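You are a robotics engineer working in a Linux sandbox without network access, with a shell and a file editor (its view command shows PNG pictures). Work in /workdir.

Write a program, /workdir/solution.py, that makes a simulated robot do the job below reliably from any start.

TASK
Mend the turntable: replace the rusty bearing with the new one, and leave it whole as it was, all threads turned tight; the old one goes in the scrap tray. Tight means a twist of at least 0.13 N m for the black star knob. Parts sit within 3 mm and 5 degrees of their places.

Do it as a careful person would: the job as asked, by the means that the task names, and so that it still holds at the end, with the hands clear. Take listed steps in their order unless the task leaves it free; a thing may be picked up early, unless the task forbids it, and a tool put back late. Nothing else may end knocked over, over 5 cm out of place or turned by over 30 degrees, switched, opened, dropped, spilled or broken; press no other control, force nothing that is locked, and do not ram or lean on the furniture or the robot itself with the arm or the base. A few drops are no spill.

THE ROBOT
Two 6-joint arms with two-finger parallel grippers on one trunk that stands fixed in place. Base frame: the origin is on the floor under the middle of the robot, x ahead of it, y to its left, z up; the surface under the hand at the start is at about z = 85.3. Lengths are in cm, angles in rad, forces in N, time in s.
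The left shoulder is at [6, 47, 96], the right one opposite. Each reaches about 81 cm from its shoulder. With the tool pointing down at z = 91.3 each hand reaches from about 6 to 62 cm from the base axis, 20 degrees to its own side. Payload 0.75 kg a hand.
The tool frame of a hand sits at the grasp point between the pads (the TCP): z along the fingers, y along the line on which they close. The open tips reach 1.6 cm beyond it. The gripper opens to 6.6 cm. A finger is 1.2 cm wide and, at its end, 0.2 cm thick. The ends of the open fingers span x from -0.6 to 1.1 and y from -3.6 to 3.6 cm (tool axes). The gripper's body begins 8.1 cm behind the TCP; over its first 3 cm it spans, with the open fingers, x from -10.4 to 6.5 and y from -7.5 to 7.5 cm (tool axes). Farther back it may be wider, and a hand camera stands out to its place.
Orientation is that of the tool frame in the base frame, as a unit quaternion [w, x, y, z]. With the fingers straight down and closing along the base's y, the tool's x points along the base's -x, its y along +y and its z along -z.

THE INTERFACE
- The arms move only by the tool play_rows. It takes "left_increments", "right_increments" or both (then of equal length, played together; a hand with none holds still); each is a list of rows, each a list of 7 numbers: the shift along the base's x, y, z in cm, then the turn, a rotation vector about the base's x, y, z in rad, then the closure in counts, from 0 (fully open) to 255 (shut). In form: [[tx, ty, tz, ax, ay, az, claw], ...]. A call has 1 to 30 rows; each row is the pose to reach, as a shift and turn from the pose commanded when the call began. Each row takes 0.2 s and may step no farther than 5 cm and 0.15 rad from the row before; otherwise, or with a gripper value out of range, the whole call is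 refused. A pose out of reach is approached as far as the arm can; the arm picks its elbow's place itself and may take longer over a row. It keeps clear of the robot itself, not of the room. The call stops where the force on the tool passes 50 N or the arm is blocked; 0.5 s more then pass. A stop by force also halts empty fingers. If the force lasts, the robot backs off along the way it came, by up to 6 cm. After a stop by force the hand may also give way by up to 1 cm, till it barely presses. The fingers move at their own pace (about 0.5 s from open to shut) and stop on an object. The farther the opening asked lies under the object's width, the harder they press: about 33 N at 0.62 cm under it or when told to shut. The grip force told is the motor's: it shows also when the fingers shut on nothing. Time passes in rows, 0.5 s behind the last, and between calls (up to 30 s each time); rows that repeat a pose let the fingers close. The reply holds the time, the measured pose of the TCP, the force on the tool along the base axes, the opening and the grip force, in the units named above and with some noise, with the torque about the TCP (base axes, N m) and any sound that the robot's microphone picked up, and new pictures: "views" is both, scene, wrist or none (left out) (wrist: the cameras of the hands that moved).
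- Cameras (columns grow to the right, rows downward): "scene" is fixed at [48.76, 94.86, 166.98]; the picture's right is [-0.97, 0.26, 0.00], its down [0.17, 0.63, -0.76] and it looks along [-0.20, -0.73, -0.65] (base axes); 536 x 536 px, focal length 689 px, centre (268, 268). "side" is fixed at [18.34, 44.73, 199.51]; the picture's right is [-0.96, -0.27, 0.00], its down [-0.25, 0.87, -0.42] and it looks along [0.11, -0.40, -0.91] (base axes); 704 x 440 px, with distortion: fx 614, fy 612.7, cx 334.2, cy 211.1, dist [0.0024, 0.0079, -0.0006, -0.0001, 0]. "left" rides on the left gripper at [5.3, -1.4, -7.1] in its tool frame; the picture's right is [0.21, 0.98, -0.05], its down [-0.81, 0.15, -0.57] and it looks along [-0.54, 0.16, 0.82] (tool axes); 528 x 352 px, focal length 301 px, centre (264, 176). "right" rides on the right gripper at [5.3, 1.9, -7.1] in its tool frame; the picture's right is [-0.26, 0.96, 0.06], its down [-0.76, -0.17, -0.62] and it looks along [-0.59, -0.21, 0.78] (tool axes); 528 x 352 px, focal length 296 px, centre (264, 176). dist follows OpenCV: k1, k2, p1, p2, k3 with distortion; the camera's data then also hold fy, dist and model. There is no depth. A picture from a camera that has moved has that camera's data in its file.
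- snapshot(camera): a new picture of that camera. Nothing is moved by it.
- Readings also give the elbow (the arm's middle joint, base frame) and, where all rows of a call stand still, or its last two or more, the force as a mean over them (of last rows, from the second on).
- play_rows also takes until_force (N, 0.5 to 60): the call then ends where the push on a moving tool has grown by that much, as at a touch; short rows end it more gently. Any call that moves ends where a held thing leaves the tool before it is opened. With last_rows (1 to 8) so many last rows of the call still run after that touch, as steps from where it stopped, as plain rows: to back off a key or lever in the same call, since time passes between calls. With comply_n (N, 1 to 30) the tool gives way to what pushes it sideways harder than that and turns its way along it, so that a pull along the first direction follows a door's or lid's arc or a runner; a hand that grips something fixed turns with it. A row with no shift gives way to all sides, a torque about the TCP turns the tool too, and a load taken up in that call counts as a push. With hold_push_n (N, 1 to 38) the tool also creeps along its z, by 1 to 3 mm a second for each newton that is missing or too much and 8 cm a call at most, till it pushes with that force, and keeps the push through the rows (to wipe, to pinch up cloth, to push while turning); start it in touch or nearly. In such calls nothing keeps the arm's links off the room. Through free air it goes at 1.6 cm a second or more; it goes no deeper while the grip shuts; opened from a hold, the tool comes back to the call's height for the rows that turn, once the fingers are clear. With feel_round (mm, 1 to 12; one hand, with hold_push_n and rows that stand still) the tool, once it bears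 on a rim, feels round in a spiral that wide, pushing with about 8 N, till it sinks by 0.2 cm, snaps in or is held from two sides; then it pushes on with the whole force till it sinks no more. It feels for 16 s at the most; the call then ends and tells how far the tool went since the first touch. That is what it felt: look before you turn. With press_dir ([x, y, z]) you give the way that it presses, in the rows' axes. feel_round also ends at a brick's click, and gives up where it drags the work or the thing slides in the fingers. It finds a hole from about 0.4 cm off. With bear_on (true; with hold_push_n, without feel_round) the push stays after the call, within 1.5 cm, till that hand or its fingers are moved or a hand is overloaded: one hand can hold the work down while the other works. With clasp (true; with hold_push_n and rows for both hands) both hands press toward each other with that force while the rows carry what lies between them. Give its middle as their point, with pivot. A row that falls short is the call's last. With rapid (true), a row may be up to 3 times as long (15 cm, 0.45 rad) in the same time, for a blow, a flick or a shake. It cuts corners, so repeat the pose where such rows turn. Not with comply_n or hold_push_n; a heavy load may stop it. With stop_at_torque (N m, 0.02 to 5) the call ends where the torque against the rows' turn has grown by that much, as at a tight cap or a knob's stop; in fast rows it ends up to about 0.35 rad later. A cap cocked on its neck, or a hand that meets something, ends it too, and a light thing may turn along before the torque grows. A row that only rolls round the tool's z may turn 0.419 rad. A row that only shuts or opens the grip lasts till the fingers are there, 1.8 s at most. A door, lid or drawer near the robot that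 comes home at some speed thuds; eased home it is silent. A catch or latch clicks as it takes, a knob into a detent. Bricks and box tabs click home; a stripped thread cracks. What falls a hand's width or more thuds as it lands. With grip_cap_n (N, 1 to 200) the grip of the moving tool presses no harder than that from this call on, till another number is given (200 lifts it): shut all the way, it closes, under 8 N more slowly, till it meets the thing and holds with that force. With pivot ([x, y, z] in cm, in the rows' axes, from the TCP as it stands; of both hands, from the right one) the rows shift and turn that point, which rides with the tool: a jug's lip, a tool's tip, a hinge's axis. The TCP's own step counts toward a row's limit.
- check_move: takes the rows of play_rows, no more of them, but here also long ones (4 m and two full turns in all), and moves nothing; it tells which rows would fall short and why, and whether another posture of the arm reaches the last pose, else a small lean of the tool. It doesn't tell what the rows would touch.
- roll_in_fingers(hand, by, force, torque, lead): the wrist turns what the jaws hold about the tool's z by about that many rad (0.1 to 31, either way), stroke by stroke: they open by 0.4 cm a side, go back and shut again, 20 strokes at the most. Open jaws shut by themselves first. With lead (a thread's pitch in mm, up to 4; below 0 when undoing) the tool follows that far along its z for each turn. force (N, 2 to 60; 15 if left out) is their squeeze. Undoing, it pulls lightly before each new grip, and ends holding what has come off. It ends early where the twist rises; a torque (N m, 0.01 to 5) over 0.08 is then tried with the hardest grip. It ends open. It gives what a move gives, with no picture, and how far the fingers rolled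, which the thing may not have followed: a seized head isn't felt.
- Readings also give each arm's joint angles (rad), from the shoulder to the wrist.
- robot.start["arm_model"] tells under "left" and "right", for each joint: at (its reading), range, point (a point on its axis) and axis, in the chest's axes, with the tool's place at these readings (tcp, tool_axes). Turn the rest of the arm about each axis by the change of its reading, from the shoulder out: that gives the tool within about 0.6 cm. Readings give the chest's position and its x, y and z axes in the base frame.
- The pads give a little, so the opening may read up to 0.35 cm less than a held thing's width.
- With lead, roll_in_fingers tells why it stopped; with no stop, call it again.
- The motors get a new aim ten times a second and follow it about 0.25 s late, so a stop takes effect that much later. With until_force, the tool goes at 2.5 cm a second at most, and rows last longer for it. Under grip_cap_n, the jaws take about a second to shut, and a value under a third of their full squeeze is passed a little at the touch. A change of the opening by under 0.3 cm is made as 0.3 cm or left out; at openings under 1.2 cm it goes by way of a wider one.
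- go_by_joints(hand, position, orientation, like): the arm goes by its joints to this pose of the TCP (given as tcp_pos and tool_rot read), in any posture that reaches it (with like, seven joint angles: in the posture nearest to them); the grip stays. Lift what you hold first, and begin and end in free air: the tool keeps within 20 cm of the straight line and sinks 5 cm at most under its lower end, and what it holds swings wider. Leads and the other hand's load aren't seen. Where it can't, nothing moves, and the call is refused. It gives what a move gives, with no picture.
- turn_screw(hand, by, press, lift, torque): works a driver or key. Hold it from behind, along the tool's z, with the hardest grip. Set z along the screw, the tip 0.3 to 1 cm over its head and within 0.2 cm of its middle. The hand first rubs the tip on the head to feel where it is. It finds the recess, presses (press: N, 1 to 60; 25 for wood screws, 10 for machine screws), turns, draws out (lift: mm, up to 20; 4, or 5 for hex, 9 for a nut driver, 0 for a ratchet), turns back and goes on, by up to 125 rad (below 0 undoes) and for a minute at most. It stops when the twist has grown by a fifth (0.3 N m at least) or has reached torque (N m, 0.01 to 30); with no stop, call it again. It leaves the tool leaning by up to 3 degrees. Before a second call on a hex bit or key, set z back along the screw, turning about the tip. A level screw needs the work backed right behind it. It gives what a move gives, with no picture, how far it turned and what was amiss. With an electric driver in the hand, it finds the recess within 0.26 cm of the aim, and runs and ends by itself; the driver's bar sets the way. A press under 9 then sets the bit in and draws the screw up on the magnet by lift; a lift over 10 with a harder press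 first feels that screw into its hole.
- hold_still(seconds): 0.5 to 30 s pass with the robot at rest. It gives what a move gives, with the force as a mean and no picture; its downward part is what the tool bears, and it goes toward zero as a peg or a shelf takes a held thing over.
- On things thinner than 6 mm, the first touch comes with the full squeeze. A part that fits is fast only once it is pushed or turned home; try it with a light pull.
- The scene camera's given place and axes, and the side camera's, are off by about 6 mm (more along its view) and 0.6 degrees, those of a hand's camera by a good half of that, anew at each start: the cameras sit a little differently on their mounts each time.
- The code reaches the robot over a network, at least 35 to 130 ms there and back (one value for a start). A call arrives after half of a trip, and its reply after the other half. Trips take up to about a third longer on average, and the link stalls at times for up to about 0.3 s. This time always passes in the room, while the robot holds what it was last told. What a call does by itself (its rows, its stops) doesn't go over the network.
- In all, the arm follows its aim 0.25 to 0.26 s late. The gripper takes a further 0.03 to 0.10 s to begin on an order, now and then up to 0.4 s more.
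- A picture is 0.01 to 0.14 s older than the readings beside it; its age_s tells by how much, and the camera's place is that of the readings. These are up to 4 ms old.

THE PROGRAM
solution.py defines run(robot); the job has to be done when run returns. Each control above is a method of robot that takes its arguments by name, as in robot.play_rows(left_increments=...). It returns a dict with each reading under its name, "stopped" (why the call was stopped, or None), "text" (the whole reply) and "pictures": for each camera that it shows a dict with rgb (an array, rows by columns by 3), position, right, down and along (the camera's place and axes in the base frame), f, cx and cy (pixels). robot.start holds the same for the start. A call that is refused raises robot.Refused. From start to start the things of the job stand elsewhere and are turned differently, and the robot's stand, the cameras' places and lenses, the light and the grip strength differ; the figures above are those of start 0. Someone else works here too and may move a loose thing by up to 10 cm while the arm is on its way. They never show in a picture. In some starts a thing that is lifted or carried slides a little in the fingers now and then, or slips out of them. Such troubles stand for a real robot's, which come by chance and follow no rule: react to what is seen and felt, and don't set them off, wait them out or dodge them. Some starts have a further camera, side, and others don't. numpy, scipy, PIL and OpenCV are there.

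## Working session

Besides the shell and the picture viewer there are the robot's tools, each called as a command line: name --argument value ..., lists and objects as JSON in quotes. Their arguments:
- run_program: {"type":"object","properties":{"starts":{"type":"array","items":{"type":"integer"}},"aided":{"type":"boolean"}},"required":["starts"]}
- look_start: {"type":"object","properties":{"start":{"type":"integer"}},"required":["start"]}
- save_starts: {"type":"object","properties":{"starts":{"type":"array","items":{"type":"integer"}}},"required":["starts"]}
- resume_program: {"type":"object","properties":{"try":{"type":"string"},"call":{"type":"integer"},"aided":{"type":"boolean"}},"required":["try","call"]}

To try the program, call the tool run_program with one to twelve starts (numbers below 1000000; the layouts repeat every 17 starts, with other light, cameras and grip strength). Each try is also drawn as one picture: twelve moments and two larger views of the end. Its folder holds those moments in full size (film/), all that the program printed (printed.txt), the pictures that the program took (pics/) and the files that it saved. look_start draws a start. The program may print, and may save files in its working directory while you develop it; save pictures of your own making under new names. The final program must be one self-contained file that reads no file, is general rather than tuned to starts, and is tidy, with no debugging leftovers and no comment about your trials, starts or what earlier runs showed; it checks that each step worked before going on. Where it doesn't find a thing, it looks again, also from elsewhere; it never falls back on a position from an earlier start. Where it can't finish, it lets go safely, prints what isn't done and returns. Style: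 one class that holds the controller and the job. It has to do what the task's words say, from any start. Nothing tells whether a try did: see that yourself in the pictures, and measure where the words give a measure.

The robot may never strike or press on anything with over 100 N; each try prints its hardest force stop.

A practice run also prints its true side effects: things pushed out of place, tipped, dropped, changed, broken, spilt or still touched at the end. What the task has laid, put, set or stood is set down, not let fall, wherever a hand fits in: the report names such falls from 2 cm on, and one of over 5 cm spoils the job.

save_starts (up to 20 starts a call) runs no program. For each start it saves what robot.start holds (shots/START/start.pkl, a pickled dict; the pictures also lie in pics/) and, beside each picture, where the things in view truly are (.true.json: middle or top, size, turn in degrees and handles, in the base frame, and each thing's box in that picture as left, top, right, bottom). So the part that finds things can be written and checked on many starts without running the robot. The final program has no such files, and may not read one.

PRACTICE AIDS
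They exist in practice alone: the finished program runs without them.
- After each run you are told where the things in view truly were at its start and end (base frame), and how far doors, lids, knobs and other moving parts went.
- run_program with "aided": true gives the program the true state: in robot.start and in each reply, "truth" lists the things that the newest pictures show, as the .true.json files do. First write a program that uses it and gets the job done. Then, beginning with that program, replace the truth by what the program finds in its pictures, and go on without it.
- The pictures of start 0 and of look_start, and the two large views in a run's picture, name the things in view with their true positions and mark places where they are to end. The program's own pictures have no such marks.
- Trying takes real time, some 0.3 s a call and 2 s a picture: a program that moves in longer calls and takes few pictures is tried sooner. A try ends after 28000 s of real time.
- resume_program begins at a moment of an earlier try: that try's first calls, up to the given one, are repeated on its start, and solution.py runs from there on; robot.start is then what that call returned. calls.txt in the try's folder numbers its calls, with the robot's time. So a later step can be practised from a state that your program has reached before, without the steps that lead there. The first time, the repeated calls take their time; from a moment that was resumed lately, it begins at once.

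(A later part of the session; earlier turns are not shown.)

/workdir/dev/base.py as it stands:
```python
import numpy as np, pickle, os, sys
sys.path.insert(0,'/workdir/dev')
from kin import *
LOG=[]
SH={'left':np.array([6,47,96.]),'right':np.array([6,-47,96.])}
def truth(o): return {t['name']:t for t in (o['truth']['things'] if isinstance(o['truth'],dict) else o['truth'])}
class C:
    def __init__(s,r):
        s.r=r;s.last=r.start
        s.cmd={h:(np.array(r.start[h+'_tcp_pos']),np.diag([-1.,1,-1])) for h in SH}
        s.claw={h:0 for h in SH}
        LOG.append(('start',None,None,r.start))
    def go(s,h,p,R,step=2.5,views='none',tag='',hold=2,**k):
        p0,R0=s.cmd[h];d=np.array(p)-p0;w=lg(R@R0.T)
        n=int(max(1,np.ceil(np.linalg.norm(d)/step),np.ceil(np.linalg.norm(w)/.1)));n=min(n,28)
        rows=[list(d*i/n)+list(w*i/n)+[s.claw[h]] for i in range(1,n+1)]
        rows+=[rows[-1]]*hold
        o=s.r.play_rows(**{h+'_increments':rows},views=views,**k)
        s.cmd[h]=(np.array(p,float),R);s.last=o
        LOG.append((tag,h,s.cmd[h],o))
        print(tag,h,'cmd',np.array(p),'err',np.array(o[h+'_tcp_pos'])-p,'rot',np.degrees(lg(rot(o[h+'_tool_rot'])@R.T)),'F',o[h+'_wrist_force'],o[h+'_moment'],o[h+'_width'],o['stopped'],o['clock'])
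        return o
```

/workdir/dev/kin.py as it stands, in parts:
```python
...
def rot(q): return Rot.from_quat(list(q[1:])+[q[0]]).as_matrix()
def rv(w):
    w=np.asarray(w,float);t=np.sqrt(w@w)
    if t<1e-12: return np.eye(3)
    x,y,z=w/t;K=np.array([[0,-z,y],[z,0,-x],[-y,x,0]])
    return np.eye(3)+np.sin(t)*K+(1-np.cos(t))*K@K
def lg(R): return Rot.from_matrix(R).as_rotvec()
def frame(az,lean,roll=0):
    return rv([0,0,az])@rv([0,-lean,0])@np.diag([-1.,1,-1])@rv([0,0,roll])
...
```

View /workdir/v/a.png

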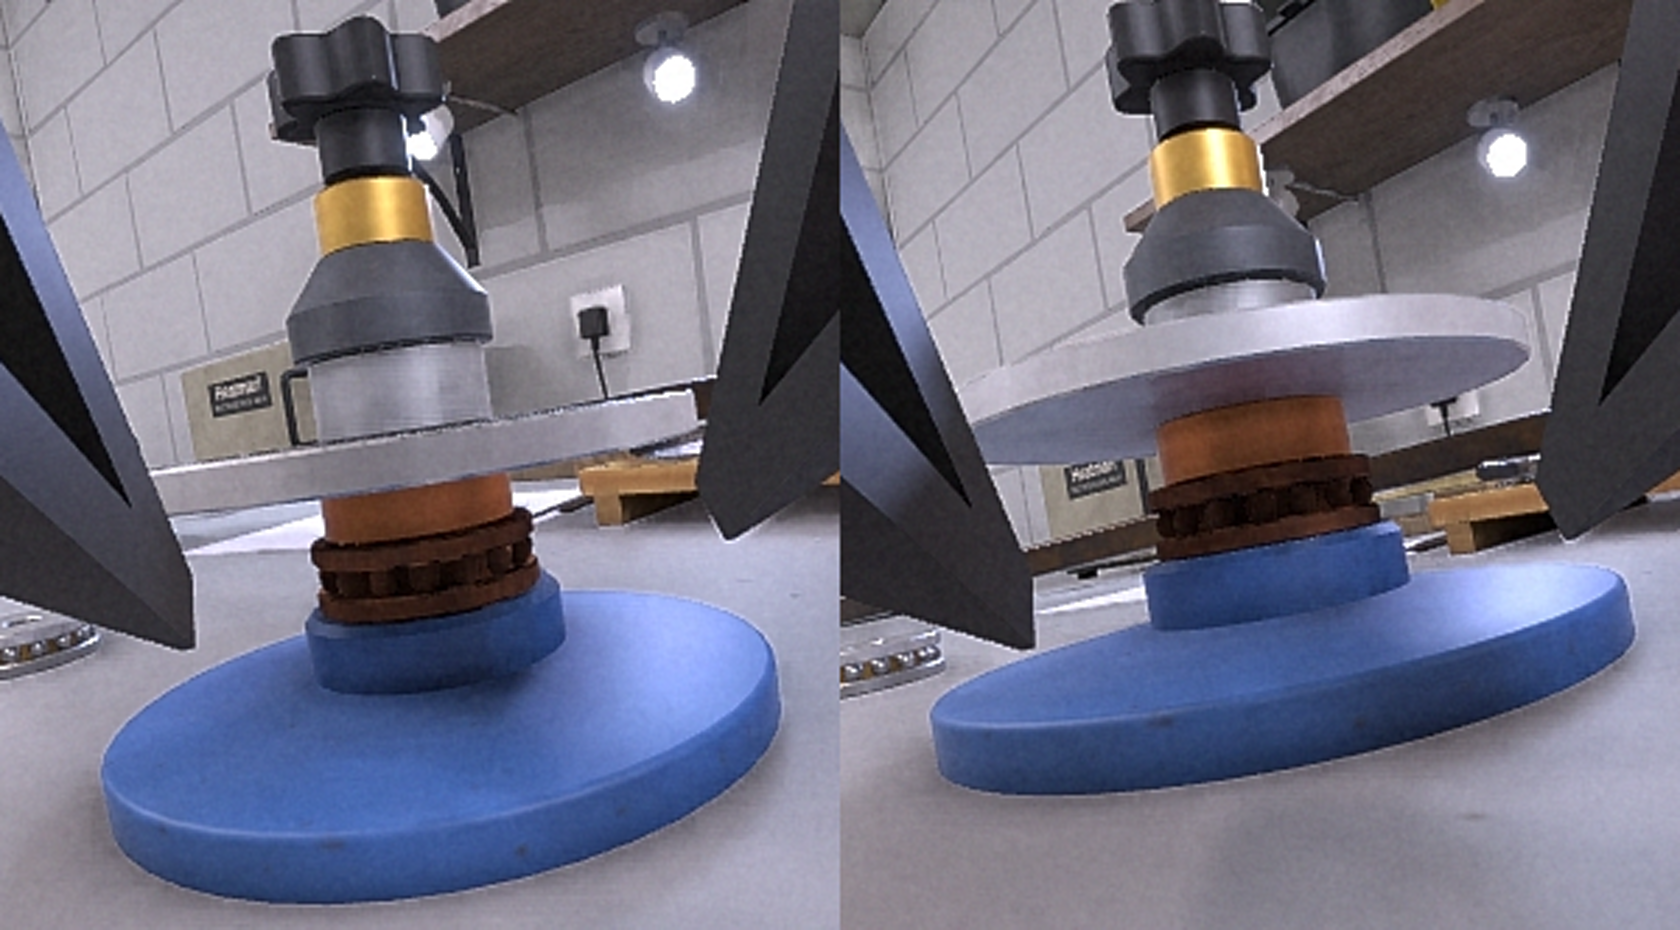

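```bash
cd /workdir; cat > dev/vis.py <<'E'
import numpy as np, cv2
from types import SimpleNamespace as NS
from kin import rv, lg, rot

def make_view(pic):
    R=np.array([pic['right'],pic['down'],pic['along']],float).T
    U,_,V=np.linalg.svd(R)
    img=np.sqrt(pic['rgb'].astype(np.float32)+8)*16
    return NS(p=np.array(pic['position'],float),R=U@V,f=np.array([pic['f'],pic.get('fy',pic['f'])]),c=np.array([pic['cx'],pic['cy']])-.5,
              dist=pic.get('dist'),rgb=pic['rgb'],img=cv2.GaussianBlur(img,(0,0),.7),mask=None)

def project(v,X,p=None,R=None):
    Y=(X-(v.p if p is None else p))@(v.R if R is None else R)
    x=Y[...,:2]/np.maximum(Y[...,2:],.2)
    if v.dist is not None:
        k1,k2,p1,p2,k3=v.dist;a,b=x[...,0],x[...,1];r=np.minimum(a*a+b*b,1.5);g=1+r*(k1+r*(k2+r*k3))
        x=np.stack([a*g+2*p1*a*b+p2*(r+2*a*a),b*g+p1*(r+2*b*b)+2*p2*a*b],-1)
    return x*v.f+v.c

def hidden(X,C,solids,tol=.03):
    """X local points, C local camera; solids rows z0,z1,r0,r1"""
    D=C-X;dz=np.where(np.abs(D[:,2])<1e-6,1e-6,D[:,2]);out=np.zeros(len(X),bool)
    for z0,z1,r0,r1 in solids:
        ta,tb=(z0+tol/3-X[:,2])/dz,(z1-tol/3-X[:,2])/dz
        lo,hi=np.maximum(np.minimum(ta,tb),0),np.minimum(np.maximum(ta,tb),1)
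        k=(r1-r0)/(z1-z0);ra=r0-tol+k*(X[:,2]-z0);rb=k*dz
        a=D[:,0]**2+D[:,1]**2-rb**2;b=X[:,0]*D[:,0]+X[:,1]*D[:,1]-ra*rb;c=X[:,0]**2+X[:,1]**2-ra**2
        tm=np.clip(-b/np.where(np.abs(a)<1e-9,1e-9,a),lo,hi)
        m=np.minimum.reduce([a*t*t+2*b*t+c for t in (lo,hi,tm)])
        out|=(hi>lo)&(m<0)
    return out

def sample(img,uv):
    sh=uv.shape[:-1];m=uv.reshape(sh[0],-1,2).astype(np.float32)
    return cv2.remap(img,m[...,0],m[...,1],cv2.INTER_LINEAR,borderMode=cv2.BORDER_REPLICATE).reshape(sh+img.shape[2:])

def find_edges(v,uv,n,line,reach):
    """candidates: offsets (N,3) and strengths"""
    d=np.arange(-reach-2,reach+2.01,.5);t=np.stack([-n[:,1],n[:,0]],1)
    P=sum(sample(v.img,(uv+k*t)[:,None]+d[None,:,None]*n[:,None]) for k in (-1.2,0,1.2))/3
    g=P[:,4:-2]-P[:,2:-4];l=g.mean(2,keepdims=True)
    S=np.sqrt(l[...,0]**2+1.5*((g-l)**2).sum(2))
    L=P.mean(2);S2=np.maximum(np.minimum(L[:,:-6],L[:,6:])-L[:,3:-3],0)>0
    S=np.where(line[:,None],((L[:,:-6]+L[:,6:])/2-L[:,3:-3]),S);d=d[3:-3]
    a,b,c=S[:,:-2],S[:,1:-1],S[:,2:]
    pk=np.where((b>=a)&(b>c)&(S2[:,1:-1]|~line[:,None]),b,0);off=d[1:-1]+.25*(c-a)/np.maximum(2*b-a-c,1e-6)
    i=np.argsort(-pk,1)[:,:3];st=np.take_along_axis(pk,i,1);off=np.take_along_axis(off,i,1)
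    st=np.where((st>2)&(st>.35*st[:,:1]),st,0)
    return np.where(st>0,off,99),st
E
cat > dev/geo.py <<'E'
"""Fit the profile and per-picture camera poses."""
import sys,pickle;sys.path.insert(0,'/workdir/dev')
from vis import *
from base import truth,SH
from kin import *
G=dict(bR=7.5,bH=1.0,cR=3.0,c0=1.6,c1=2.9,dR=6.5,d0=6.0,d1=6.8,g1=3.2,g2=4.0,g3=4.8,g4=5.6,hR=2.0,k0=8.6,kR=2.3,k1=9.5,kr=1.3,l0=10.8,lR=1.3,l1=12.2,rR=2.2,r0=4.6,eR=2.6)
def model(G,gap=.15):
    g=NS(**G)
    sol=[(0,g.bH,g.bR,g.bR),(g.bH,g.c0,g.bR-.1,g.cR),(g.c0,g.c1,g.cR,g.cR),(g.c1,g.r0,g.eR,g.eR),(g.r0,g.d0,g.rR,g.rR),(g.d0,g.d1,g.dR,g.dR),(g.d1,g.k0,g.hR,g.hR),(g.k0,g.k1,g.kR,g.kR),(g.k1,g.l0,g.kR,g.kr),(g.l0,g.l1,g.lR,g.lR),(g.l1,13.5,1.,1.),(13.4,15.2,2.05,2.05)]
    cir=[(g.bR,0,0),(g.bR,g.bH,2),(g.cR,g.c0,0),(g.dR,g.d0,0),(g.dR,g.d1,2),(g.g1,g.d1,1),(g.g2,g.d1,1),(g.g3,g.d1,1),(g.g4,g.d1,1),(g.kR,g.k0,0),(g.kR,g.k1,0),(g.lR,g.l0,0),(g.lR,g.l1,2),(g.rR,g.r0,0),(g.rR,g.d0,0)]
    return sol,cir,[0,2,4,5,6,7,8,9]
def points(G,C,ids=None):
    sol,cir,sil=model(G);X=[];T=[];K=[];I=[]
    for j,(r,z,k) in enumerate(cir):
        a=np.linspace(0,2*np.pi,[120,120,48,100,100,60,70,80,90,40,40,24,24,36,36][j],endpoint=False);c,s=np.cos(a),np.sin(a)
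        X.append(np.c_[r*c,r*s,z+0*a]);T.append(np.c_[-s,c,0*a]);I+=[j]*len(a)
        K.append(np.where(C[0]*c+C[1]*s>r,-1,0) if k==2 and C[2]>z else np.full(len(a),k%2))
    rho,az=np.hypot(*C[:2]),np.arctan2(C[1],C[0])
    for j in sil:
        z0,z1,r0,r1=sol[j];k=(r1-r0)/(z1-z0);q=(r0+k*(C[2]-z0))/rho
        for sg in (-1,1):
            a=az+sg*np.arccos(np.clip(q,-1,1));t=np.linspace(.2,.8,5);r=r0+(r1-r0)*t
            X.append(np.c_[r*np.cos(a),r*np.sin(a),z0+(z1-z0)*t]);T.append(np.tile([k*np.cos(a),k*np.sin(a),1],(5,1)));K.append(np.full(5,0 if abs(q)<1 else -1));I+=[100+j]*5
    return np.vstack(X),np.vstack(T),np.concatenate(K),np.array(I),sol
FING=np.array([[-.8,-.15,1.9],[1.1,-.15,1.9],[1.1,.6,1.9],[-.8,.6,1.9],[-3.2,-.15,-4.5],[3.0,-.15,-4.5],[3.0,2.5,-4.5],[-3.2,2.5,-4.5]])
def fmask(v,p,R,w):
    m=np.zeros(v.rgb.shape[:2],np.uint8)
    for sg in (-1,1):
        P=(FING+[0,w/2,0])*[1,sg,1]
        cv2.fillConvexPoly(m,cv2.convexHull(np.clip(project(v,P@R.T+p),-3000,3000).astype(np.int32)),1)
    return cv2.dilate(m,np.ones((15,15),np.uint8))
def visible(v,G,o,s):
    C=(v.p-o)/s;X,T,K,I,sol=points(G,C)
    ok=(K>=0)&~hidden(X,C,sol);uv=project(v,X*s+o);t=project(v,(X+.01*T)*s+o)-uv;t/=np.linalg.norm(t,axis=1)[:,None]+1e-12
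    H,W=v.rgb.shape[:2];ok&=(uv[:,0]>3)&(uv[:,0]<W-4)&(uv[:,1]>3)&(uv[:,1]<H-4)
    if v.mask is not None: ok&=v.mask[np.clip(uv[:,1],0,H-1).astype(int),np.clip(uv[:,0],0,W-1).astype(int)]==0
    i=np.where(ok)[0];return i,X[i],uv[i],np.c_[-t[i,1],t[i,0]],K[i]==1,I[i]
def coarse(v,G,o,s,R=50):
    g=cv2.GaussianBlur(v.img,(0,0),1.5);gx=cv2.Sobel(g,-1,1,0)/8;gy=cv2.Sobel(g,-1,0,1)/8
    a,b,c=(gx*gx).sum(2),(gx*gy).sum(2),(gy*gy).sum(2);F=np.dstack([a-c,2*b])/(a+c+20)[...,None]
    if v.mask is not None: F[v.mask>0]=0
    best=(-1e9,)
    p0,R0=v.p.copy(),v.R.copy();F=np.pad(F,((R,R),(R,R),(0,0)))
    ax=o+[0,0,6]-p0;dist=np.linalg.norm(ax);ax/=dist
    for roll in (-.08,-.04,0,.04,.08):
      for dd in (-1,0,1):
        v.R=rv(ax*roll)@R0;v.p=p0+ax*dd
        i,X,uv,n,line,I=visible(v,G,o,s);S=0
        for (x,y),(nx,ny) in zip(np.round(uv[~line]).astype(int),n[~line]):
            S=S+F[y:y+2*R+1,x:x+2*R+1]@np.float32([nx*nx-ny*ny,2*nx*ny])
        y,x=np.unravel_index(S.argmax(),S.shape)
        if S.max()>best[0]: best=(S.max(),v.p,v.R,np.array([x-R,y-R]),uv.mean(0),(~line).sum())
    _,v.p,v.R,sh,m,N=best
    a=np.r_[(m-v.c)/v.f,1];b=np.r_[(m+sh-v.c)/v.f,1];a/=np.linalg.norm(a);b/=np.linalg.norm(b)
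    v.R=v.R@rv(np.cross(b,a));return best[0]/N
def refine(v,G,o,s,reaches=(8,5,3,2,2)):
    for reach in reaches:
        i,X,uv,n,line,I=visible(v,G,o,s);off,st=find_edges(v,uv,n,line,reach);W=X*s+o
        f=lambda x:((project(v,W,v.p+x[:3],rv(x[3:])@v.R)-uv)*n).sum(1)
        J=np.array([f(e*1e-4)/1e-4 for e in np.eye(6)]).T;x=np.zeros(6)
        P=np.diag([1/1.**2]*3+[1/.1**2]*3);x0=np.r_[v.p-v.p0,lg(v.R@v.R0.T)]
        for sg in (reach/2,reach/2,reach/3,reach/4,reach/4):
            r=off-(J@x)[:,None];k=np.abs(r).argmin(1);r=r[np.arange(len(r)),k];w=np.minimum(st[np.arange(len(r)),k]/12,1)/(1+(r/sg)**2)**2
            if reach>5: w=w*~line
            x=x+np.linalg.solve(J.T@(J*w[:,None])+P,J.T@(w*r)-P@(x+x0))
        v.p=v.p+x[:3];v.R=rv(x[3:])@v.R
    v.m=(i,uv+n*off[np.arange(len(r)),k][:,None],n,w,I,r)
    return (np.abs(r)<.7).mean()
def draw(v,G,o,s,k=2):
    im=cv2.resize(v.rgb[...,::-1],None,fx=k,fy=k,interpolation=cv2.INTER_CUBIC)
    for u in visible(v,G,o,s)[2]: cv2.circle(im,tuple(np.round(((u+.5)*k-.5)*8).astype(int)),8,(0,255,0),-1,cv2.LINE_AA,3)
    return im
def load(run):
    L=pickle.load(open(run+'/log.pkl','rb'));T={}
    for t,h,c,o in L[::-1]: T.update(truth(o))
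    b=T['turntable base'];s=(b['size'][0]+b['size'][2]+T['aluminium turntable disc']['size'][0])/41.4
    z=np.mean([b['foot_top_z'][0],b['foot_top_z'][1]-13.4*s,b['centre'][2]-6.7*s]+[T[n]['foot_top_z'][j]-s*zz[j] for n,zz in [('aluminium turntable disc',(6,8.6)),('brass collar',(10.8,12.2))] for j in (0,1)])
    O=np.r_[b['centre'][:2],z];V=[]
    for t,h,c,o in L:
        if t=='v':
            v=make_view(o['pictures'][h]);v.p0,v.R0=v.p.copy(),v.R.copy();v.h=h;v.o=o
            v.tp,v.tR=np.array(o[h+'_tcp_pos']),rot(o[h+'_tool_rot']);v.mask=fmask(v,v.tp,v.tR,o[h+'_width']);V.append(v)
    return V,O,s,L,T
if __name__=='__main__':
    V,O,s,L,T=load(sys.argv[1]);ims=[]
    for v in V:
        sc=coarse(v,G,O,s);q=refine(v,G,O,s)
        d=O-SH[v.h];A=rv([0,0,np.arctan2(d[1],d[0])]);dR=v.R@v.R0.T
        print(v.h,'%.2f %.2f'%(sc,q),'cam',A.T@(v.p-v.p0),'tcp',A.T@(v.p+dR@(v.tp-v.p0)-v.tp),'rot',A.T@np.degrees(lg(dR)))
        ims.append(draw(v,G,O,s)[:,250:850])
    cv2.imwrite('v/a.png',np.vstack([np.hstack([ims[i] for i in r]) for r in ([1,4,6],[8,10,13])]))
E
python3 dev/geo.py runs/003_start0
```

```text
right 0.64 0.58 cam [-0.65 -0.05 -0.93] tcp [-0.8  -0.39 -1.01] rot [-1.77  1.11 -1.47]
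right 0.54 0.58 cam [-0.15 -0.01 -0.9 ] tcp [-0.24 -0.12 -1.13] rot [-1.18  1.84 -0.39]
right 0.46 0.78 cam [-0.02  0.04 -0.92] tcp [-0.01  0.13 -1.25] rot [-0.53  2.23  0.57]
right 0.39 0.70 cam [ 0.07  0.06 -1.11] tcp [ 0.1   0.18 -1.38] rot [-0.49  1.81  0.76]
right 0.41 0.71 cam [-0.11  0.05 -1.02] tcp [-0.12  0.11 -1.29] rot [-0.26  1.8   0.42]
right 0.39 0.35 cam [-0.2   0.03 -0.86] tcp [-0.21  0.04 -1.22] rot [-1.1   2.58  0.08]
right 0.63 0.47 cam [-0.54 -0.06 -1.03] tcp [-0.64 -0.31 -1.13] rot [-1.51  1.06 -1.14]
right 0.64 0.57 cam [-0.71 -0.04 -0.86] tcp [-0.86 -0.41 -0.93] rot [-1.89  1.08 -1.51]
left 0.67 0.57 cam [-0.94 -0.05 -0.28] tcp [-0.75 -0.32 -0.19] rot [-2.32 -1.6   0.18]
left 0.65 0.48 cam [-0.88 -0.03 -0.21] tcp [-0.69 -0.27 -0.12] rot [-2.39 -1.63  0.54]
left 0.68 0.45 cam [-0.68 -0.01 -0.18] tcp [-0.55 -0.24 -0.13] rot [-2.23 -1.2   0.52]
left 0.58 0.43 cam [-0.57 -0.02  0.05] tcp [-0.48 -0.22  0.09] rot [-2.44 -0.93  0.44]
left 0.59 0.43 cam [-0.66  0.01 -0.27] tcp [-0.52 -0.15 -0.13] rot [-2.47 -1.63  0.61]
left 0.53 0.48 cam [-0.38  0.09 -0.28] tcp [-0.33  0.12 -0.17] rot [-2.35 -1.23  1.35]
left 0.56 0.49 cam [-0.19  0.17 -0.13] tcp [-0.22  0.41 -0.08] rot [-2.27 -0.78  2.19]
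left 0.62 0.49 cam [-0.74  0.01 -0.38] tcp [-0.57 -0.18 -0.24] rot [-2.46 -1.72  0.61]
```

View /workdir/v/a.png

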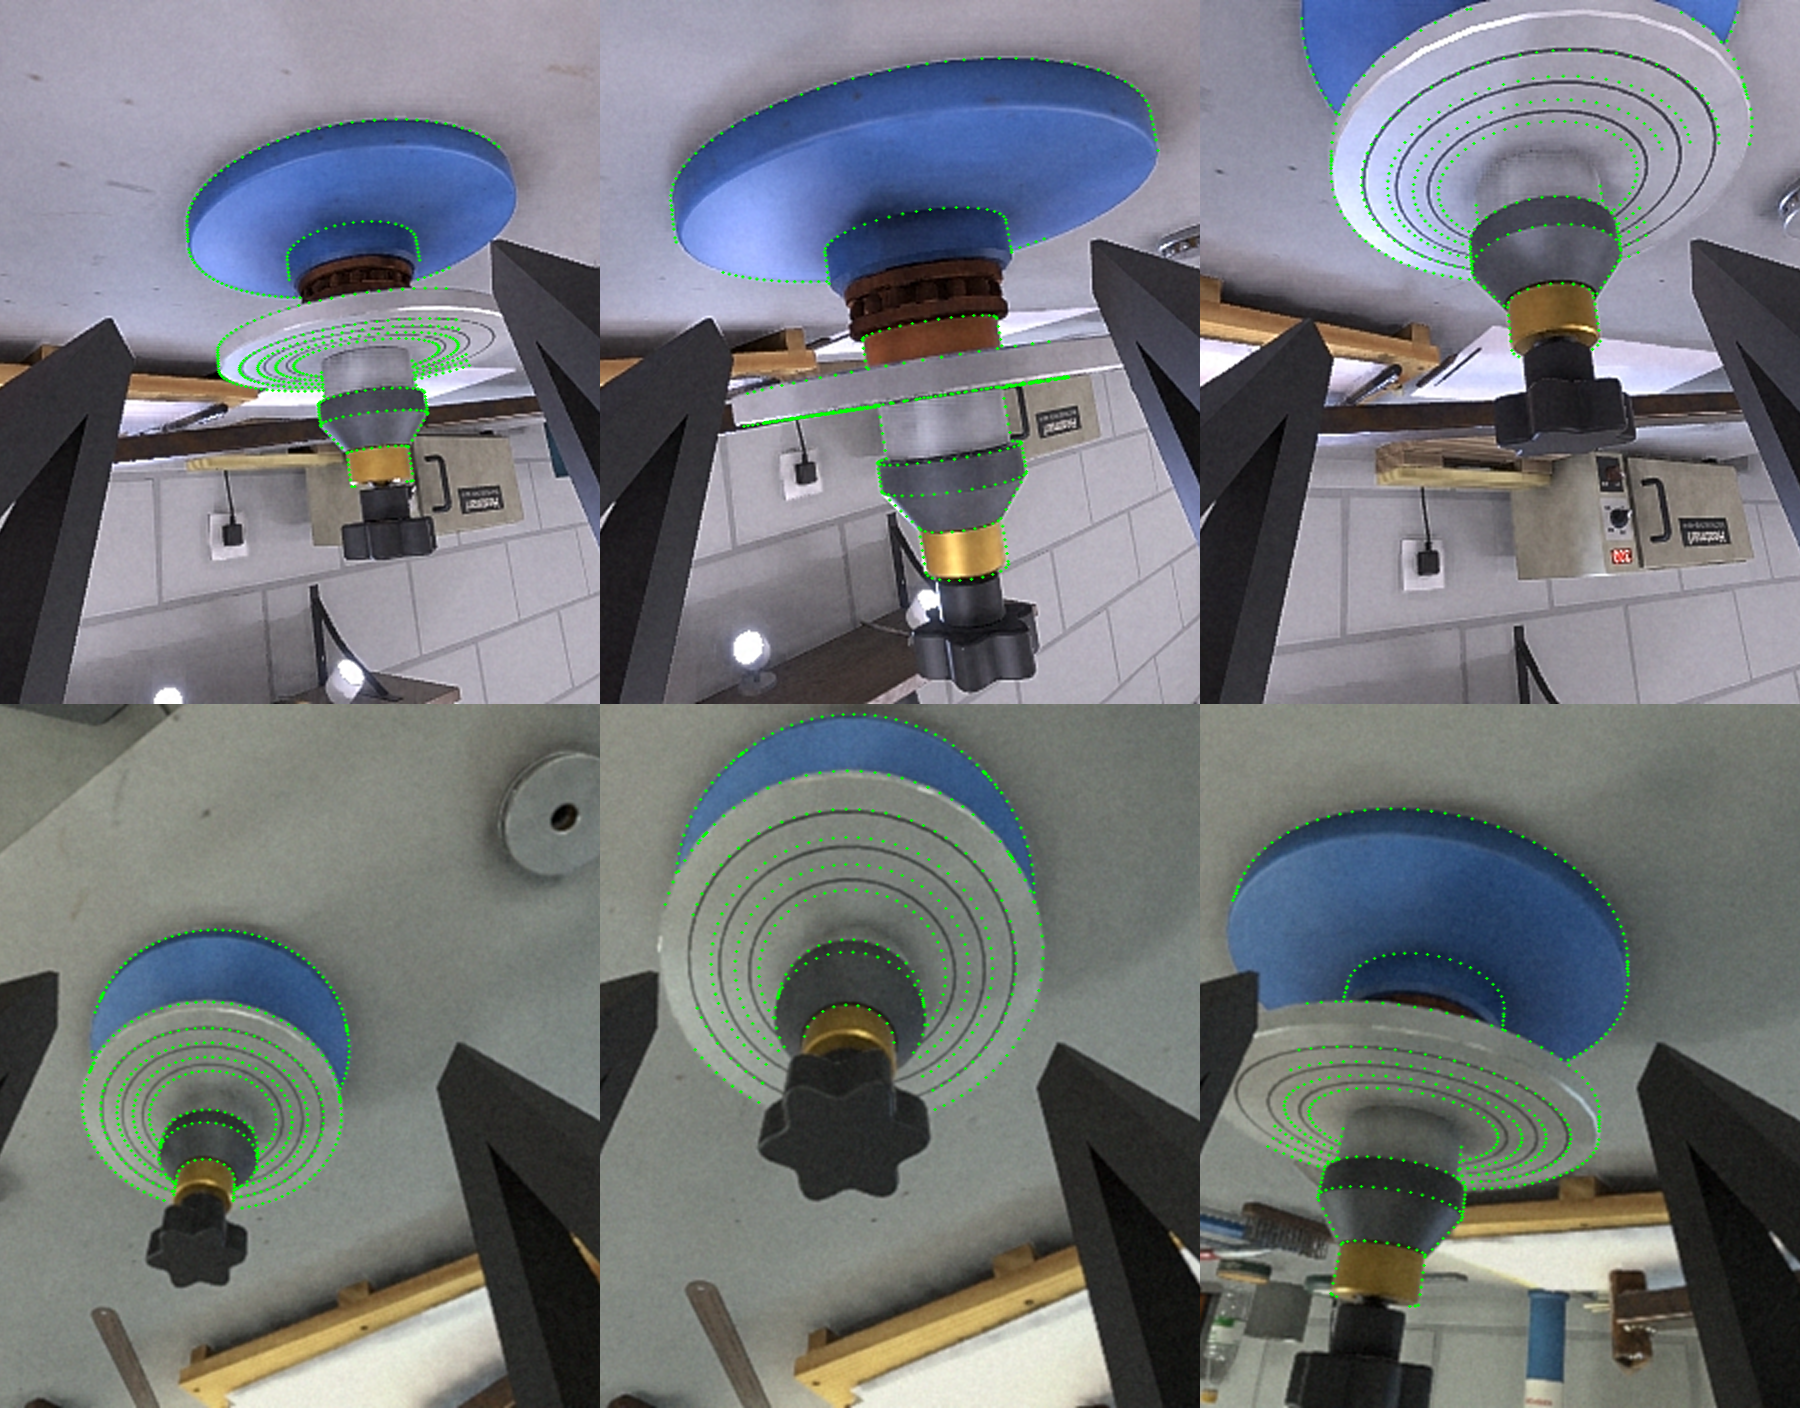

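```bash
cd /workdir; sed -i 's/^        print(tag,h/        if s.verbose: print(tag,h/; s/^class C:/class C:\n    verbose=False/' dev/base.py
cat > solution.py <<'E'
import sys
sys.path.insert(0,'/workdir/dev')
from base import *
def run(robot):
    c=C(robot)
    T=truth(robot.start)
    z0=T['turntable base']['foot_top_z'][0]
    k=np.array(T['turntable base']['centre']);k[2]=z0
    c.go('left',[32,42,110],frame(0,0),tag='away')
    for h in ('right','left'):
        d=k-SH[h];az=np.arctan2(d[1],d[0])
        if h=='right': V=[(20,20,.4,0),(18,12,.7,0),(11,9,.9,0),(8,17,.6,0),(12,14,.7,.3),(22,20,.3,0)]
        else: V=[(15,25,0,0),(9,20,0,0),(4,20,0,0),(0,19,.2,0),(6,16,.3,0),(12,12,.5,0),(12,8,.7,0),(10,19,0,.9),(10,19,0,-.7),(12,18,0.2,0)]
        for b,z,l,a in V:
            u=np.array([np.cos(az+a),np.sin(az+a),0])
            c.go(h,k-u*b+[0,0,z],frame(az+a,l),views='wrist',tag='v')
        for cl in (80,160,0):
            c.claw[h]=cl;c.go(h,*c.cmd[h],views='wrist' if cl else 'none',tag='g')
    pickle.dump(LOG,open('log.pkl','wb'))
E
```

```text
(no output)
```

run_program --starts '[2,4,5,7,13]' --aided true

```text
start 2: the program ran to its end; ended at 47 s after 23 calls; force stops 0; side effects: none; picture: runs/004_start2/film.png
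truly, at the start (base frame, cm): turntable base middle [46.7, 9.0, 90.5], turned -83.0 degrees; new bearing middle [42.0, 25.3, 85.0], turned -46.0 degrees; aluminium turntable disc middle [46.7, 9.0, 91.1], turned -83.0 degrees; centring cone middle [46.7, 9.0, 93.3], turned -83.0 degrees; brass collar middle [46.7, 9.0, 94.9], turned -83.0 degrees; black star knob middle [46.7, 9.0, 96.9], turned -83.0 degrees; scrap top [48.8, -13.5, 84.7], turned -73.0 degrees; scrap tray middle [48.8, -13.5, 85.7], turned -73.0 degrees
truly, at the end (base frame, cm): turntable base middle [46.7, 9.0, 90.5], turned -83.0 degrees; new bearing middle [42.0, 25.3, 85.0], turned -46.0 degrees; aluminium turntable disc middle [46.7, 9.0, 91.1], turned -83.0 degrees; centring cone middle [46.7, 9.0, 93.3], turned -83.0 degrees; brass collar middle [46.7, 9.0, 94.9], turned -83.0 degrees; black star knob middle [46.7, 9.0, 96.9], turned -83.0 degrees; scrap top [48.8, -13.5, 84.7], turned -73.0 degrees; scrap tray middle [48.8, -13.5, 85.7], turned -73.0 degrees; first bench drawer middle [38.6, 33.0, 70.3], slid to 5.52 (shut 0.0, open 36.0); pen cap middle [72.5, 21.6, 88.6], turned 94.0 degrees; second bench drawer middle [49.7, -15.5, 70.3], slid to 0.0 (shut 0.0, open 36.0); fineliner pen middle [77.4, 22.6, 88.4], turned 93.0 degrees; rusty pry bar middle [69.5, 53.2, 88.8], turned -63.0 degrees; part-used welding rod middle [76.7, 33.1, 84.5], turned -161.0 degrees
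truly, parts that move: first bench drawer slides from 0 (shut) to 360 (open) mm: 55.2 at the start, 55.2 to 55.2 on the way, 55.2 at the end; second bench drawer slides from 0 (shut) to 360 (open) mm: 0 at the start, 0 to 0 on the way, 0 at the end

start 4: the program ran to its end; ended at 49 s after 23 calls; force stops 0; side effects: none; picture: runs/004_start4/film.png
truly, at the start (base frame, cm): turntable base middle [37.8, 13.5, 92.0], turned -92.0 degrees; new bearing middle [33.5, 31.5, 85.7], turned 91.0 degrees; aluminium turntable disc middle [37.8, 13.5, 92.6], turned -92.0 degrees; centring cone middle [37.8, 13.5, 95.1], turned -92.0 degrees; brass collar middle [37.8, 13.5, 97.0], turned -92.0 degrees; black star knob middle [37.8, 13.5, 99.3], turned -92.0 degrees; scrap top [34.4, -3.1, 85.3], turned -79.0 degrees; tacked tee joint middle [38.1, -69.7, 89.2], turned -84.0 degrees; scrap tray middle [34.4, -3.1, 86.2], turned -79.0 degrees; chipping hammer middle [62.0, -48.0, 86.2], turned -4.0 degrees; steel welding plate middle [38.8, -77.5, 86.0], turned -92.0 degrees; pen cap middle [65.0, 22.3, 89.3], turned 85.0 degrees; blue leg of the angle gauge middle [60.3, -32.6, 86.1], turned to 0.0 degrees (shut 0.0, open 180.0); angle gauge middle [60.1, -32.5, 85.9], turned -109.0 degrees
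truly, at the end (base frame, cm): turntable base middle [37.8, 13.5, 92.0], turned -92.0 degrees; new bearing middle [33.5, 31.5, 85.7], turned 91.0 degrees; aluminium turntable disc middle [37.8, 13.5, 92.6], turned -92.0 degrees; centring cone middle [37.8, 13.5, 95.1], turned -92.0 degrees; brass collar middle [37.8, 13.5, 97.0], turned -92.0 degrees; black star knob middle [37.8, 13.5, 99.3], turned -92.0 degrees; scrap top [34.4, -3.1, 85.3], turned -79.0 degrees; scrap tray middle [34.4, -3.1, 86.2], turned -79.0 degrees; second bench drawer middle [37.1, -11.1, 70.9], slid to 0.0 (shut 0.0, open 36.0); first bench drawer middle [38.7, 38.3, 70.9], slid to 0.0 (shut 0.0, open 36.0); pen cap middle [65.0, 22.3, 89.3], turned 85.0 degrees; steel rule middle [60.3, -17.8, 84.9], turned -178.0 degrees; fineliner pen middle [70.2, 22.6, 89.1], turned 85.0 degrees; rusty pry bar middle [66.7, 54.0, 89.4], turned -72.0 degrees
truly, parts that move: blue leg of the angle gauge turns from 0 (shut) to 180 (open) degrees: 0 at the start, 0 to 0 on the way, 0 at the end; first bench drawer slides from 0 (shut) to 360 (open) mm: 0 at the start, 0 to 0 on the way, 0 at the end; second bench drawer slides from 0 (shut) to 360 (open) mm: 0 at the start, 0 to 0 on the way, 0 at the end

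start 5: the program ran to its end; ended at 48 s after 23 calls; force stops 0; side effects: none; picture: runs/004_start5/film.png
truly, at the start (base frame, cm): turntable base middle [46.6, 7.1, 90.7], turned -89.0 degrees; new bearing middle [43.2, 22.7, 84.8], turned 153.0 degrees; aluminium turntable disc middle [46.6, 7.1, 91.3], turned -89.0 degrees; centring cone middle [46.6, 7.1, 93.7], turned -89.0 degrees; brass collar middle [46.6, 7.1, 95.5], turned -89.0 degrees; black star knob middle [46.6, 7.1, 97.6], turned -89.0 degrees; scrap top [40.7, -14.2, 84.4], turned -98.0 degrees; scrap tray middle [40.7, -14.2, 85.4], turned -98.0 degrees
truly, at the end (base frame, cm): turntable base middle [46.6, 7.1, 90.7], turned -89.0 degrees; new bearing middle [43.2, 22.7, 84.8], turned 153.0 degrees; aluminium turntable disc middle [46.6, 7.1, 91.3], turned -89.0 degrees; centring cone middle [46.6, 7.1, 93.7], turned -89.0 degrees; brass collar middle [46.6, 7.1, 95.5], turned -89.0 degrees; black star knob middle [46.6, 7.1, 97.6], turned -89.0 degrees; scrap top [40.7, -14.2, 84.4], turned -98.0 degrees; scrap tray middle [40.7, -14.2, 85.4], turned -98.0 degrees; first bench drawer middle [46.3, 31.9, 70.1], slid to 0.0 (shut 0.0, open 36.0); pen cap middle [73.2, 17.3, 88.4], turned 89.0 degrees; second bench drawer middle [47.2, -17.5, 70.1], slid to 0.0 (shut 0.0, open 36.0); fineliner pen middle [78.5, 17.7, 88.2], turned 89.0 degrees; rusty pry bar middle [73.4, 49.0, 88.5], turned -69.0 degrees
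truly, parts that move: first bench drawer slides from 0 (shut) to 360 (open) mm: 0 at the start, 0 to 0 on the way, 0 at the end; second bench drawer slides from 0 (shut) to 360 (open) mm: 0 at the start, 0 to 0 on the way, 0 at the end

start 7: the program ran to its end; ended at 47 s after 23 calls; force stops 0; side effects: none; picture: runs/004_start7/film.png
truly, at the start (base frame, cm): turntable base middle [45.4, 13.5, 91.7], turned -95.0 degrees; new bearing middle [42.1, 36.7, 85.8], turned 1.0 degrees; aluminium turntable disc middle [45.4, 13.5, 92.3], turned -95.0 degrees; centring cone middle [45.4, 13.5, 94.7], turned -95.0 degrees; brass collar middle [45.4, 13.5, 96.5], turned -95.0 degrees; black star knob middle [45.4, 13.5, 98.8], turned 147.0 degrees; scrap top [40.0, -7.4, 85.4], turned -90.0 degrees; scrap tray middle [40.0, -7.4, 86.3], turned -90.0 degrees; second bench drawer middle [38.3, -10.6, 71.1], slid to 5.07 (shut 0.0, open 36.0)
truly, at the end (base frame, cm): turntable base middle [45.4, 13.5, 91.7], turned -95.0 degrees; new bearing middle [42.1, 36.7, 85.8], turned 1.0 degrees; aluminium turntable disc middle [45.4, 13.5, 92.3], turned -95.0 degrees; centring cone middle [45.4, 13.5, 94.7], turned -95.0 degrees; brass collar middle [45.4, 13.5, 96.5], turned -95.0 degrees; black star knob middle [45.4, 13.5, 98.8], turned 147.0 degrees; scrap top [40.0, -7.4, 85.4], turned -90.0 degrees; scrap tray middle [40.0, -7.4, 86.3], turned -90.0 degrees; second bench drawer middle [38.3, -10.6, 71.1], slid to 5.07 (shut 0.0, open 36.0); first bench drawer middle [47.9, 38.2, 71.1], slid to 0.0 (shut 0.0, open 36.0); pen cap middle [73.3, 20.7, 89.3], turned 83.0 degrees
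truly, parts that move: second bench drawer slides from 0 (shut) to 360 (open) mm: 50.7 at the start, 50.7 to 50.7 on the way, 50.7 at the end; first bench drawer slides from 0 (shut) to 360 (open) mm: 0 at the start, 0 to 0 on the way, 0 at the end

start 13: the program ran to its end; ended at 46 s after 23 calls; force stops 0; side effects: none; picture: runs/004_start13/film.png
truly, at the start (base frame, cm): turntable base middle [47.9, 14.1, 92.5], turned -93.0 degrees; new bearing middle [41.8, 32.4, 86.2], turned 74.0 degrees; aluminium turntable disc middle [47.9, 14.1, 93.1], turned -93.0 degrees; centring cone middle [47.9, 14.1, 95.7], turned -93.0 degrees; brass collar middle [47.9, 14.1, 97.6], turned -93.0 degrees; black star knob middle [47.9, 14.1, 100.1], turned 126.0 degrees; scrap top [48.8, -14.0, 85.7], turned -110.0 degrees; scrap tray middle [48.8, -14.0, 86.7], turned -110.0 degrees; second bench drawer middle [42.5, -10.2, 71.4], slid to 4.39 (shut 0.0, open 36.0)
truly, at the end (base frame, cm): turntable base middle [47.9, 14.1, 92.5], turned -93.0 degrees; new bearing middle [41.8, 32.4, 86.2], turned 74.0 degrees; aluminium turntable disc middle [47.9, 14.1, 93.1], turned -93.0 degrees; centring cone middle [47.9, 14.1, 95.7], turned -93.0 degrees; brass collar middle [47.9, 14.1, 97.6], turned -93.0 degrees; black star knob middle [47.9, 14.1, 100.1], turned 126.0 degrees; scrap top [48.8, -14.0, 85.7], turned -110.0 degrees; scrap tray middle [48.8, -14.0, 86.7], turned -110.0 degrees; second bench drawer middle [42.5, -10.2, 71.4], slid to 4.39 (shut 0.0, open 36.0); first bench drawer middle [49.3, 38.9, 71.4], slid to 0.0 (shut 0.0, open 36.0); pen cap middle [75.5, 23.8, 89.4], turned 89.0 degrees; steel rule middle [70.2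, -20.4, 85.4], turned -164.0 degrees; fineliner pen middle [80.5, 23.7, 89.5], turned 89.0 degrees
truly, parts that move: second bench drawer slides from 0 (shut) to 360 (open) mm: 43.9 at the start, 43.9 to 43.9 on the way, 43.9 at the end; first bench drawer slides from 0 (shut) to 360 (open) mm: 0 at the start, 0 to 0 on the way, 0 at the end
```

```bash
cd /workdir; ls runs; sed -i 's/g1=3.2,g2=4.0,g3=4.8,g4=5.6/g1=3.6,g2=4.6,g4=5.6,bT=7.45,dT=6.45,bZ=0.0/; s/(g.g3,g.d1,1),//; s/\[120,120,48,100,100,60,70,80,90,/[120,120,48,100,100,60,70,90,/; s/(g.bR,g.bH,2)/(g.bT,g.bH,2)/; s/(g.dR,g.d1,2)/(g.dT,g.d1,2)/; s/cir=\[(g.bR,0,0)/cir=[(g.bR,g.bZ,0)/' dev/geo.py
cat > dev/ba.py <<'E'
import sys,glob;sys.path.insert(0,'/workdir/dev')
from geo import *
import scipy.sparse as sp, scipy.sparse.linalg as spl
runs=['runs/003_start0']+sorted(glob.glob('runs/004*'))
VV=[]
for ri,r in enumerate(runs):
    V,O,s,L,T=load(r)
    print(r,s,{n:np.round((np.array(t['foot_top_z'])-O[2])/s,2) for n,t in T.items() if 'ring' in n.split() or 'rusty b' in n or 'knob' in n})
    for v in V:
        v.O,v.s,v.run=O,s,ri;v.cam=2*ri+(v.h=='left');v.f0=v.f.copy();v.c0=v.c.copy();v.dist=np.zeros(5)
        coarse(v,G,O,s);v.q=refine(v,G,O,s);VV.append(v)
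print(np.array([v.q for v in VV]))
keys=[k for k in G if k not in('bR','eR','c1','d0')]
I=np.zeros((2*len(runs),4))
def res(v,G,x,c):
    i,obs,n,w,_,_=v.m
    X=points(G,(v.p-v.O)/v.s)[0][i]
    u=NS(f=v.f0*(1+c[0]),c=v.c0+c[1:3]*100,dist=[c[3],0,0,0,0])
    return ((project(u,X*v.s+v.O,v.p+x[:3],rv(x[3:])@v.R)-obs)*n).sum(1)*np.sqrt(w)
G0=dict(G)
for it in range(4):
    N=len(keys)+I.size+6*len(VV);H=np.zeros((N,N));b=np.zeros(N)
    for j,v in enumerate(VV):
        z=np.zeros(6);r=res(v,G,z,I[v.cam]);e=1e-4
        J=[res(v,{**G,k:G[k]+e},z,I[v.cam]) for k in keys]+[res(v,G,z,I[v.cam]+d*e) for d in np.eye(4)]+[res(v,G,d*e,I[v.cam]) for d in np.eye(6)]
        J=(np.array(J)-r).T/e;ix=np.r_[np.arange(len(keys)),len(keys)+4*v.cam+np.arange(4),len(keys)+I.size+6*j+np.arange(6)]
        H[np.ix_(ix,ix)]+=J.T@J;b[ix]-=J.T@r
        P=np.array([1]*3+[100]*3);H[ix[-6:],ix[-6:]]+=P;b[ix[-6:]]-=P*np.r_[v.p-v.p0,lg(v.R@v.R0.T)]
    for j,k in enumerate(keys): H[j,j]+=100;b[j]-=100*(G[k]-G0[k])
    x=np.linalg.solve(H+1e-3*np.eye(N),b)
    for j,k in enumerate(keys): G[k]+=x[j]
    I+=x[len(keys):len(keys)+I.size].reshape(I.shape)
    for j,v in enumerate(VV):
        d=x[len(keys)+I.size+6*j:][:6];v.p=v.p+d[:3];v.R=rv(d[3:])@v.R;c=I[v.cam];v.f=v.f0*(1+c[0]);v.c=v.c0+c[1:3]*100;v.dist=[c[3],0,0,0,0]
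        v.q=refine(v,G,v.O,v.s,(2,))
    print(np.mean([v.q for v in VV]))
print({k:round(float(g),3) for k,g in G.items()});print(I*100)
E
time python3 dev/ba.py
```

```text
002_start1
003_start0
004_start13
004_start2
004_start4
004_start5
004_start7
runs/003_start0 1.0483091787439613 {'black star knob': array([12.41, 15.18]), 'copper earth ring': array([4.59, 6.02]), 'rusty bearing': array([2.97, 4.59])}
runs/004_start13 1.065217391304348 {'black star knob': array([12.51, 15.23]), 'copper earth ring': array([4.62, 6.03]), 'rusty bearing': array([3.03, 4.62])}
runs/004_start2 0.9251207729468599 {'black star knob': array([12.3 , 15.01]), 'rusty bearing': array([3.01, 4.63]), 'copper earth ring': array([4.63, 5.93])}
runs/004_start4 1.0579710144927537 {'black star knob': array([12.29, 15.03]), 'copper earth ring': array([4.64, 5.96]), 'rusty bearing': array([3.03, 4.64])}
runs/004_start5 0.9927536231884059 {'black star knob': array([12.33, 15.05]), 'copper earth ring': array([4.57, 5.98]), 'rusty bearing': array([2.96, 4.57])}
runs/004_start7 1.0 {'black star knob': array([12.4, 15.1]), 'rusty bearing': array([3. , 4.6]), 'copper earth ring': array([4.6, 6. ])}
[0.85 0.74 0.76 0.7  0.69 0.66 0.66 0.82 0.77 0.72 0.65 0.65 0.59 0.68 0.63 0.7  0.81 0.74 0.62 0.62 0.7  0.84 0.79 0.69 0.71 0.26 0.65 0.69 0.59 0.71 0.66 0.72 0.84 0.67 0.63 0.69 0.74 0.86 0.9
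 0.8  0.67 0.63 0.63 0.76 0.71 0.84 0.8  0.77 0.84 0.72 0.57 0.65 0.71 0.82 0.9  0.76 0.58 0.66 0.68 0.76 0.67 0.77 0.74 0.77 0.8  0.71 0.61 0.71 0.69 0.82 0.76 0.7  0.65 0.28 0.61 0.66 0.59 0.75
 0.68 0.7  0.75 0.71 0.57 0.65 0.65 0.77 0.74 0.68 0.55 0.61 0.54 0.57 0.58 0.67 0.65 0.66]
0.8628533630320998
0.8835139986381183
0.8865995565148017
0.8877462337494322
{'bR': 7.5, 'bH': 0.972, 'cR': 2.976, 'c0': 1.543, 'c1': 2.9, 'dR': 6.482, 'd0': 6.0, 'd1': 6.779, 'g1': 3.493, 'g2': 4.493, 'g4': 5.492, 'bT': 7.491, 'dT': 6.421, 'bZ': -0.037, 'hR': 1.979, 'k0': 8.629, 'kR': 2.272, 'k1': 9.559, 'kr': 1.334, 'l0': 10.825, 'lR': 1.276, 'l1': 12.15, 'rR': 2.186, 'r0': 4.609, 'eR': 2.6}
[[-0.87 -0.65 -0.67 -0.81]
 [-0.36  0.14 -1.26  0.31]
 [-0.36 -0.67 -1.13 -0.21]
 [-0.14  0.33 -3.02  0.61]
 [-0.32 -0.54 -1.19 -0.06]
 [-0.64 -0.26 -2.46  0.5 ]
 [-0.51 -0.72 -1.1  -0.32]
 [-0.21  0.67 -1.73  0.26]
 [-0.58 -0.77 -1.88  0.12]
 [-0.69 -0.24 -2.63  0.63]
 [-0.19 -0.43 -0.81 -0.18]
 [-0.46  0.3  -1.26  0.1 ]]
real	0m27.364s
user	0m26.487s
sys	0m0.825s
```

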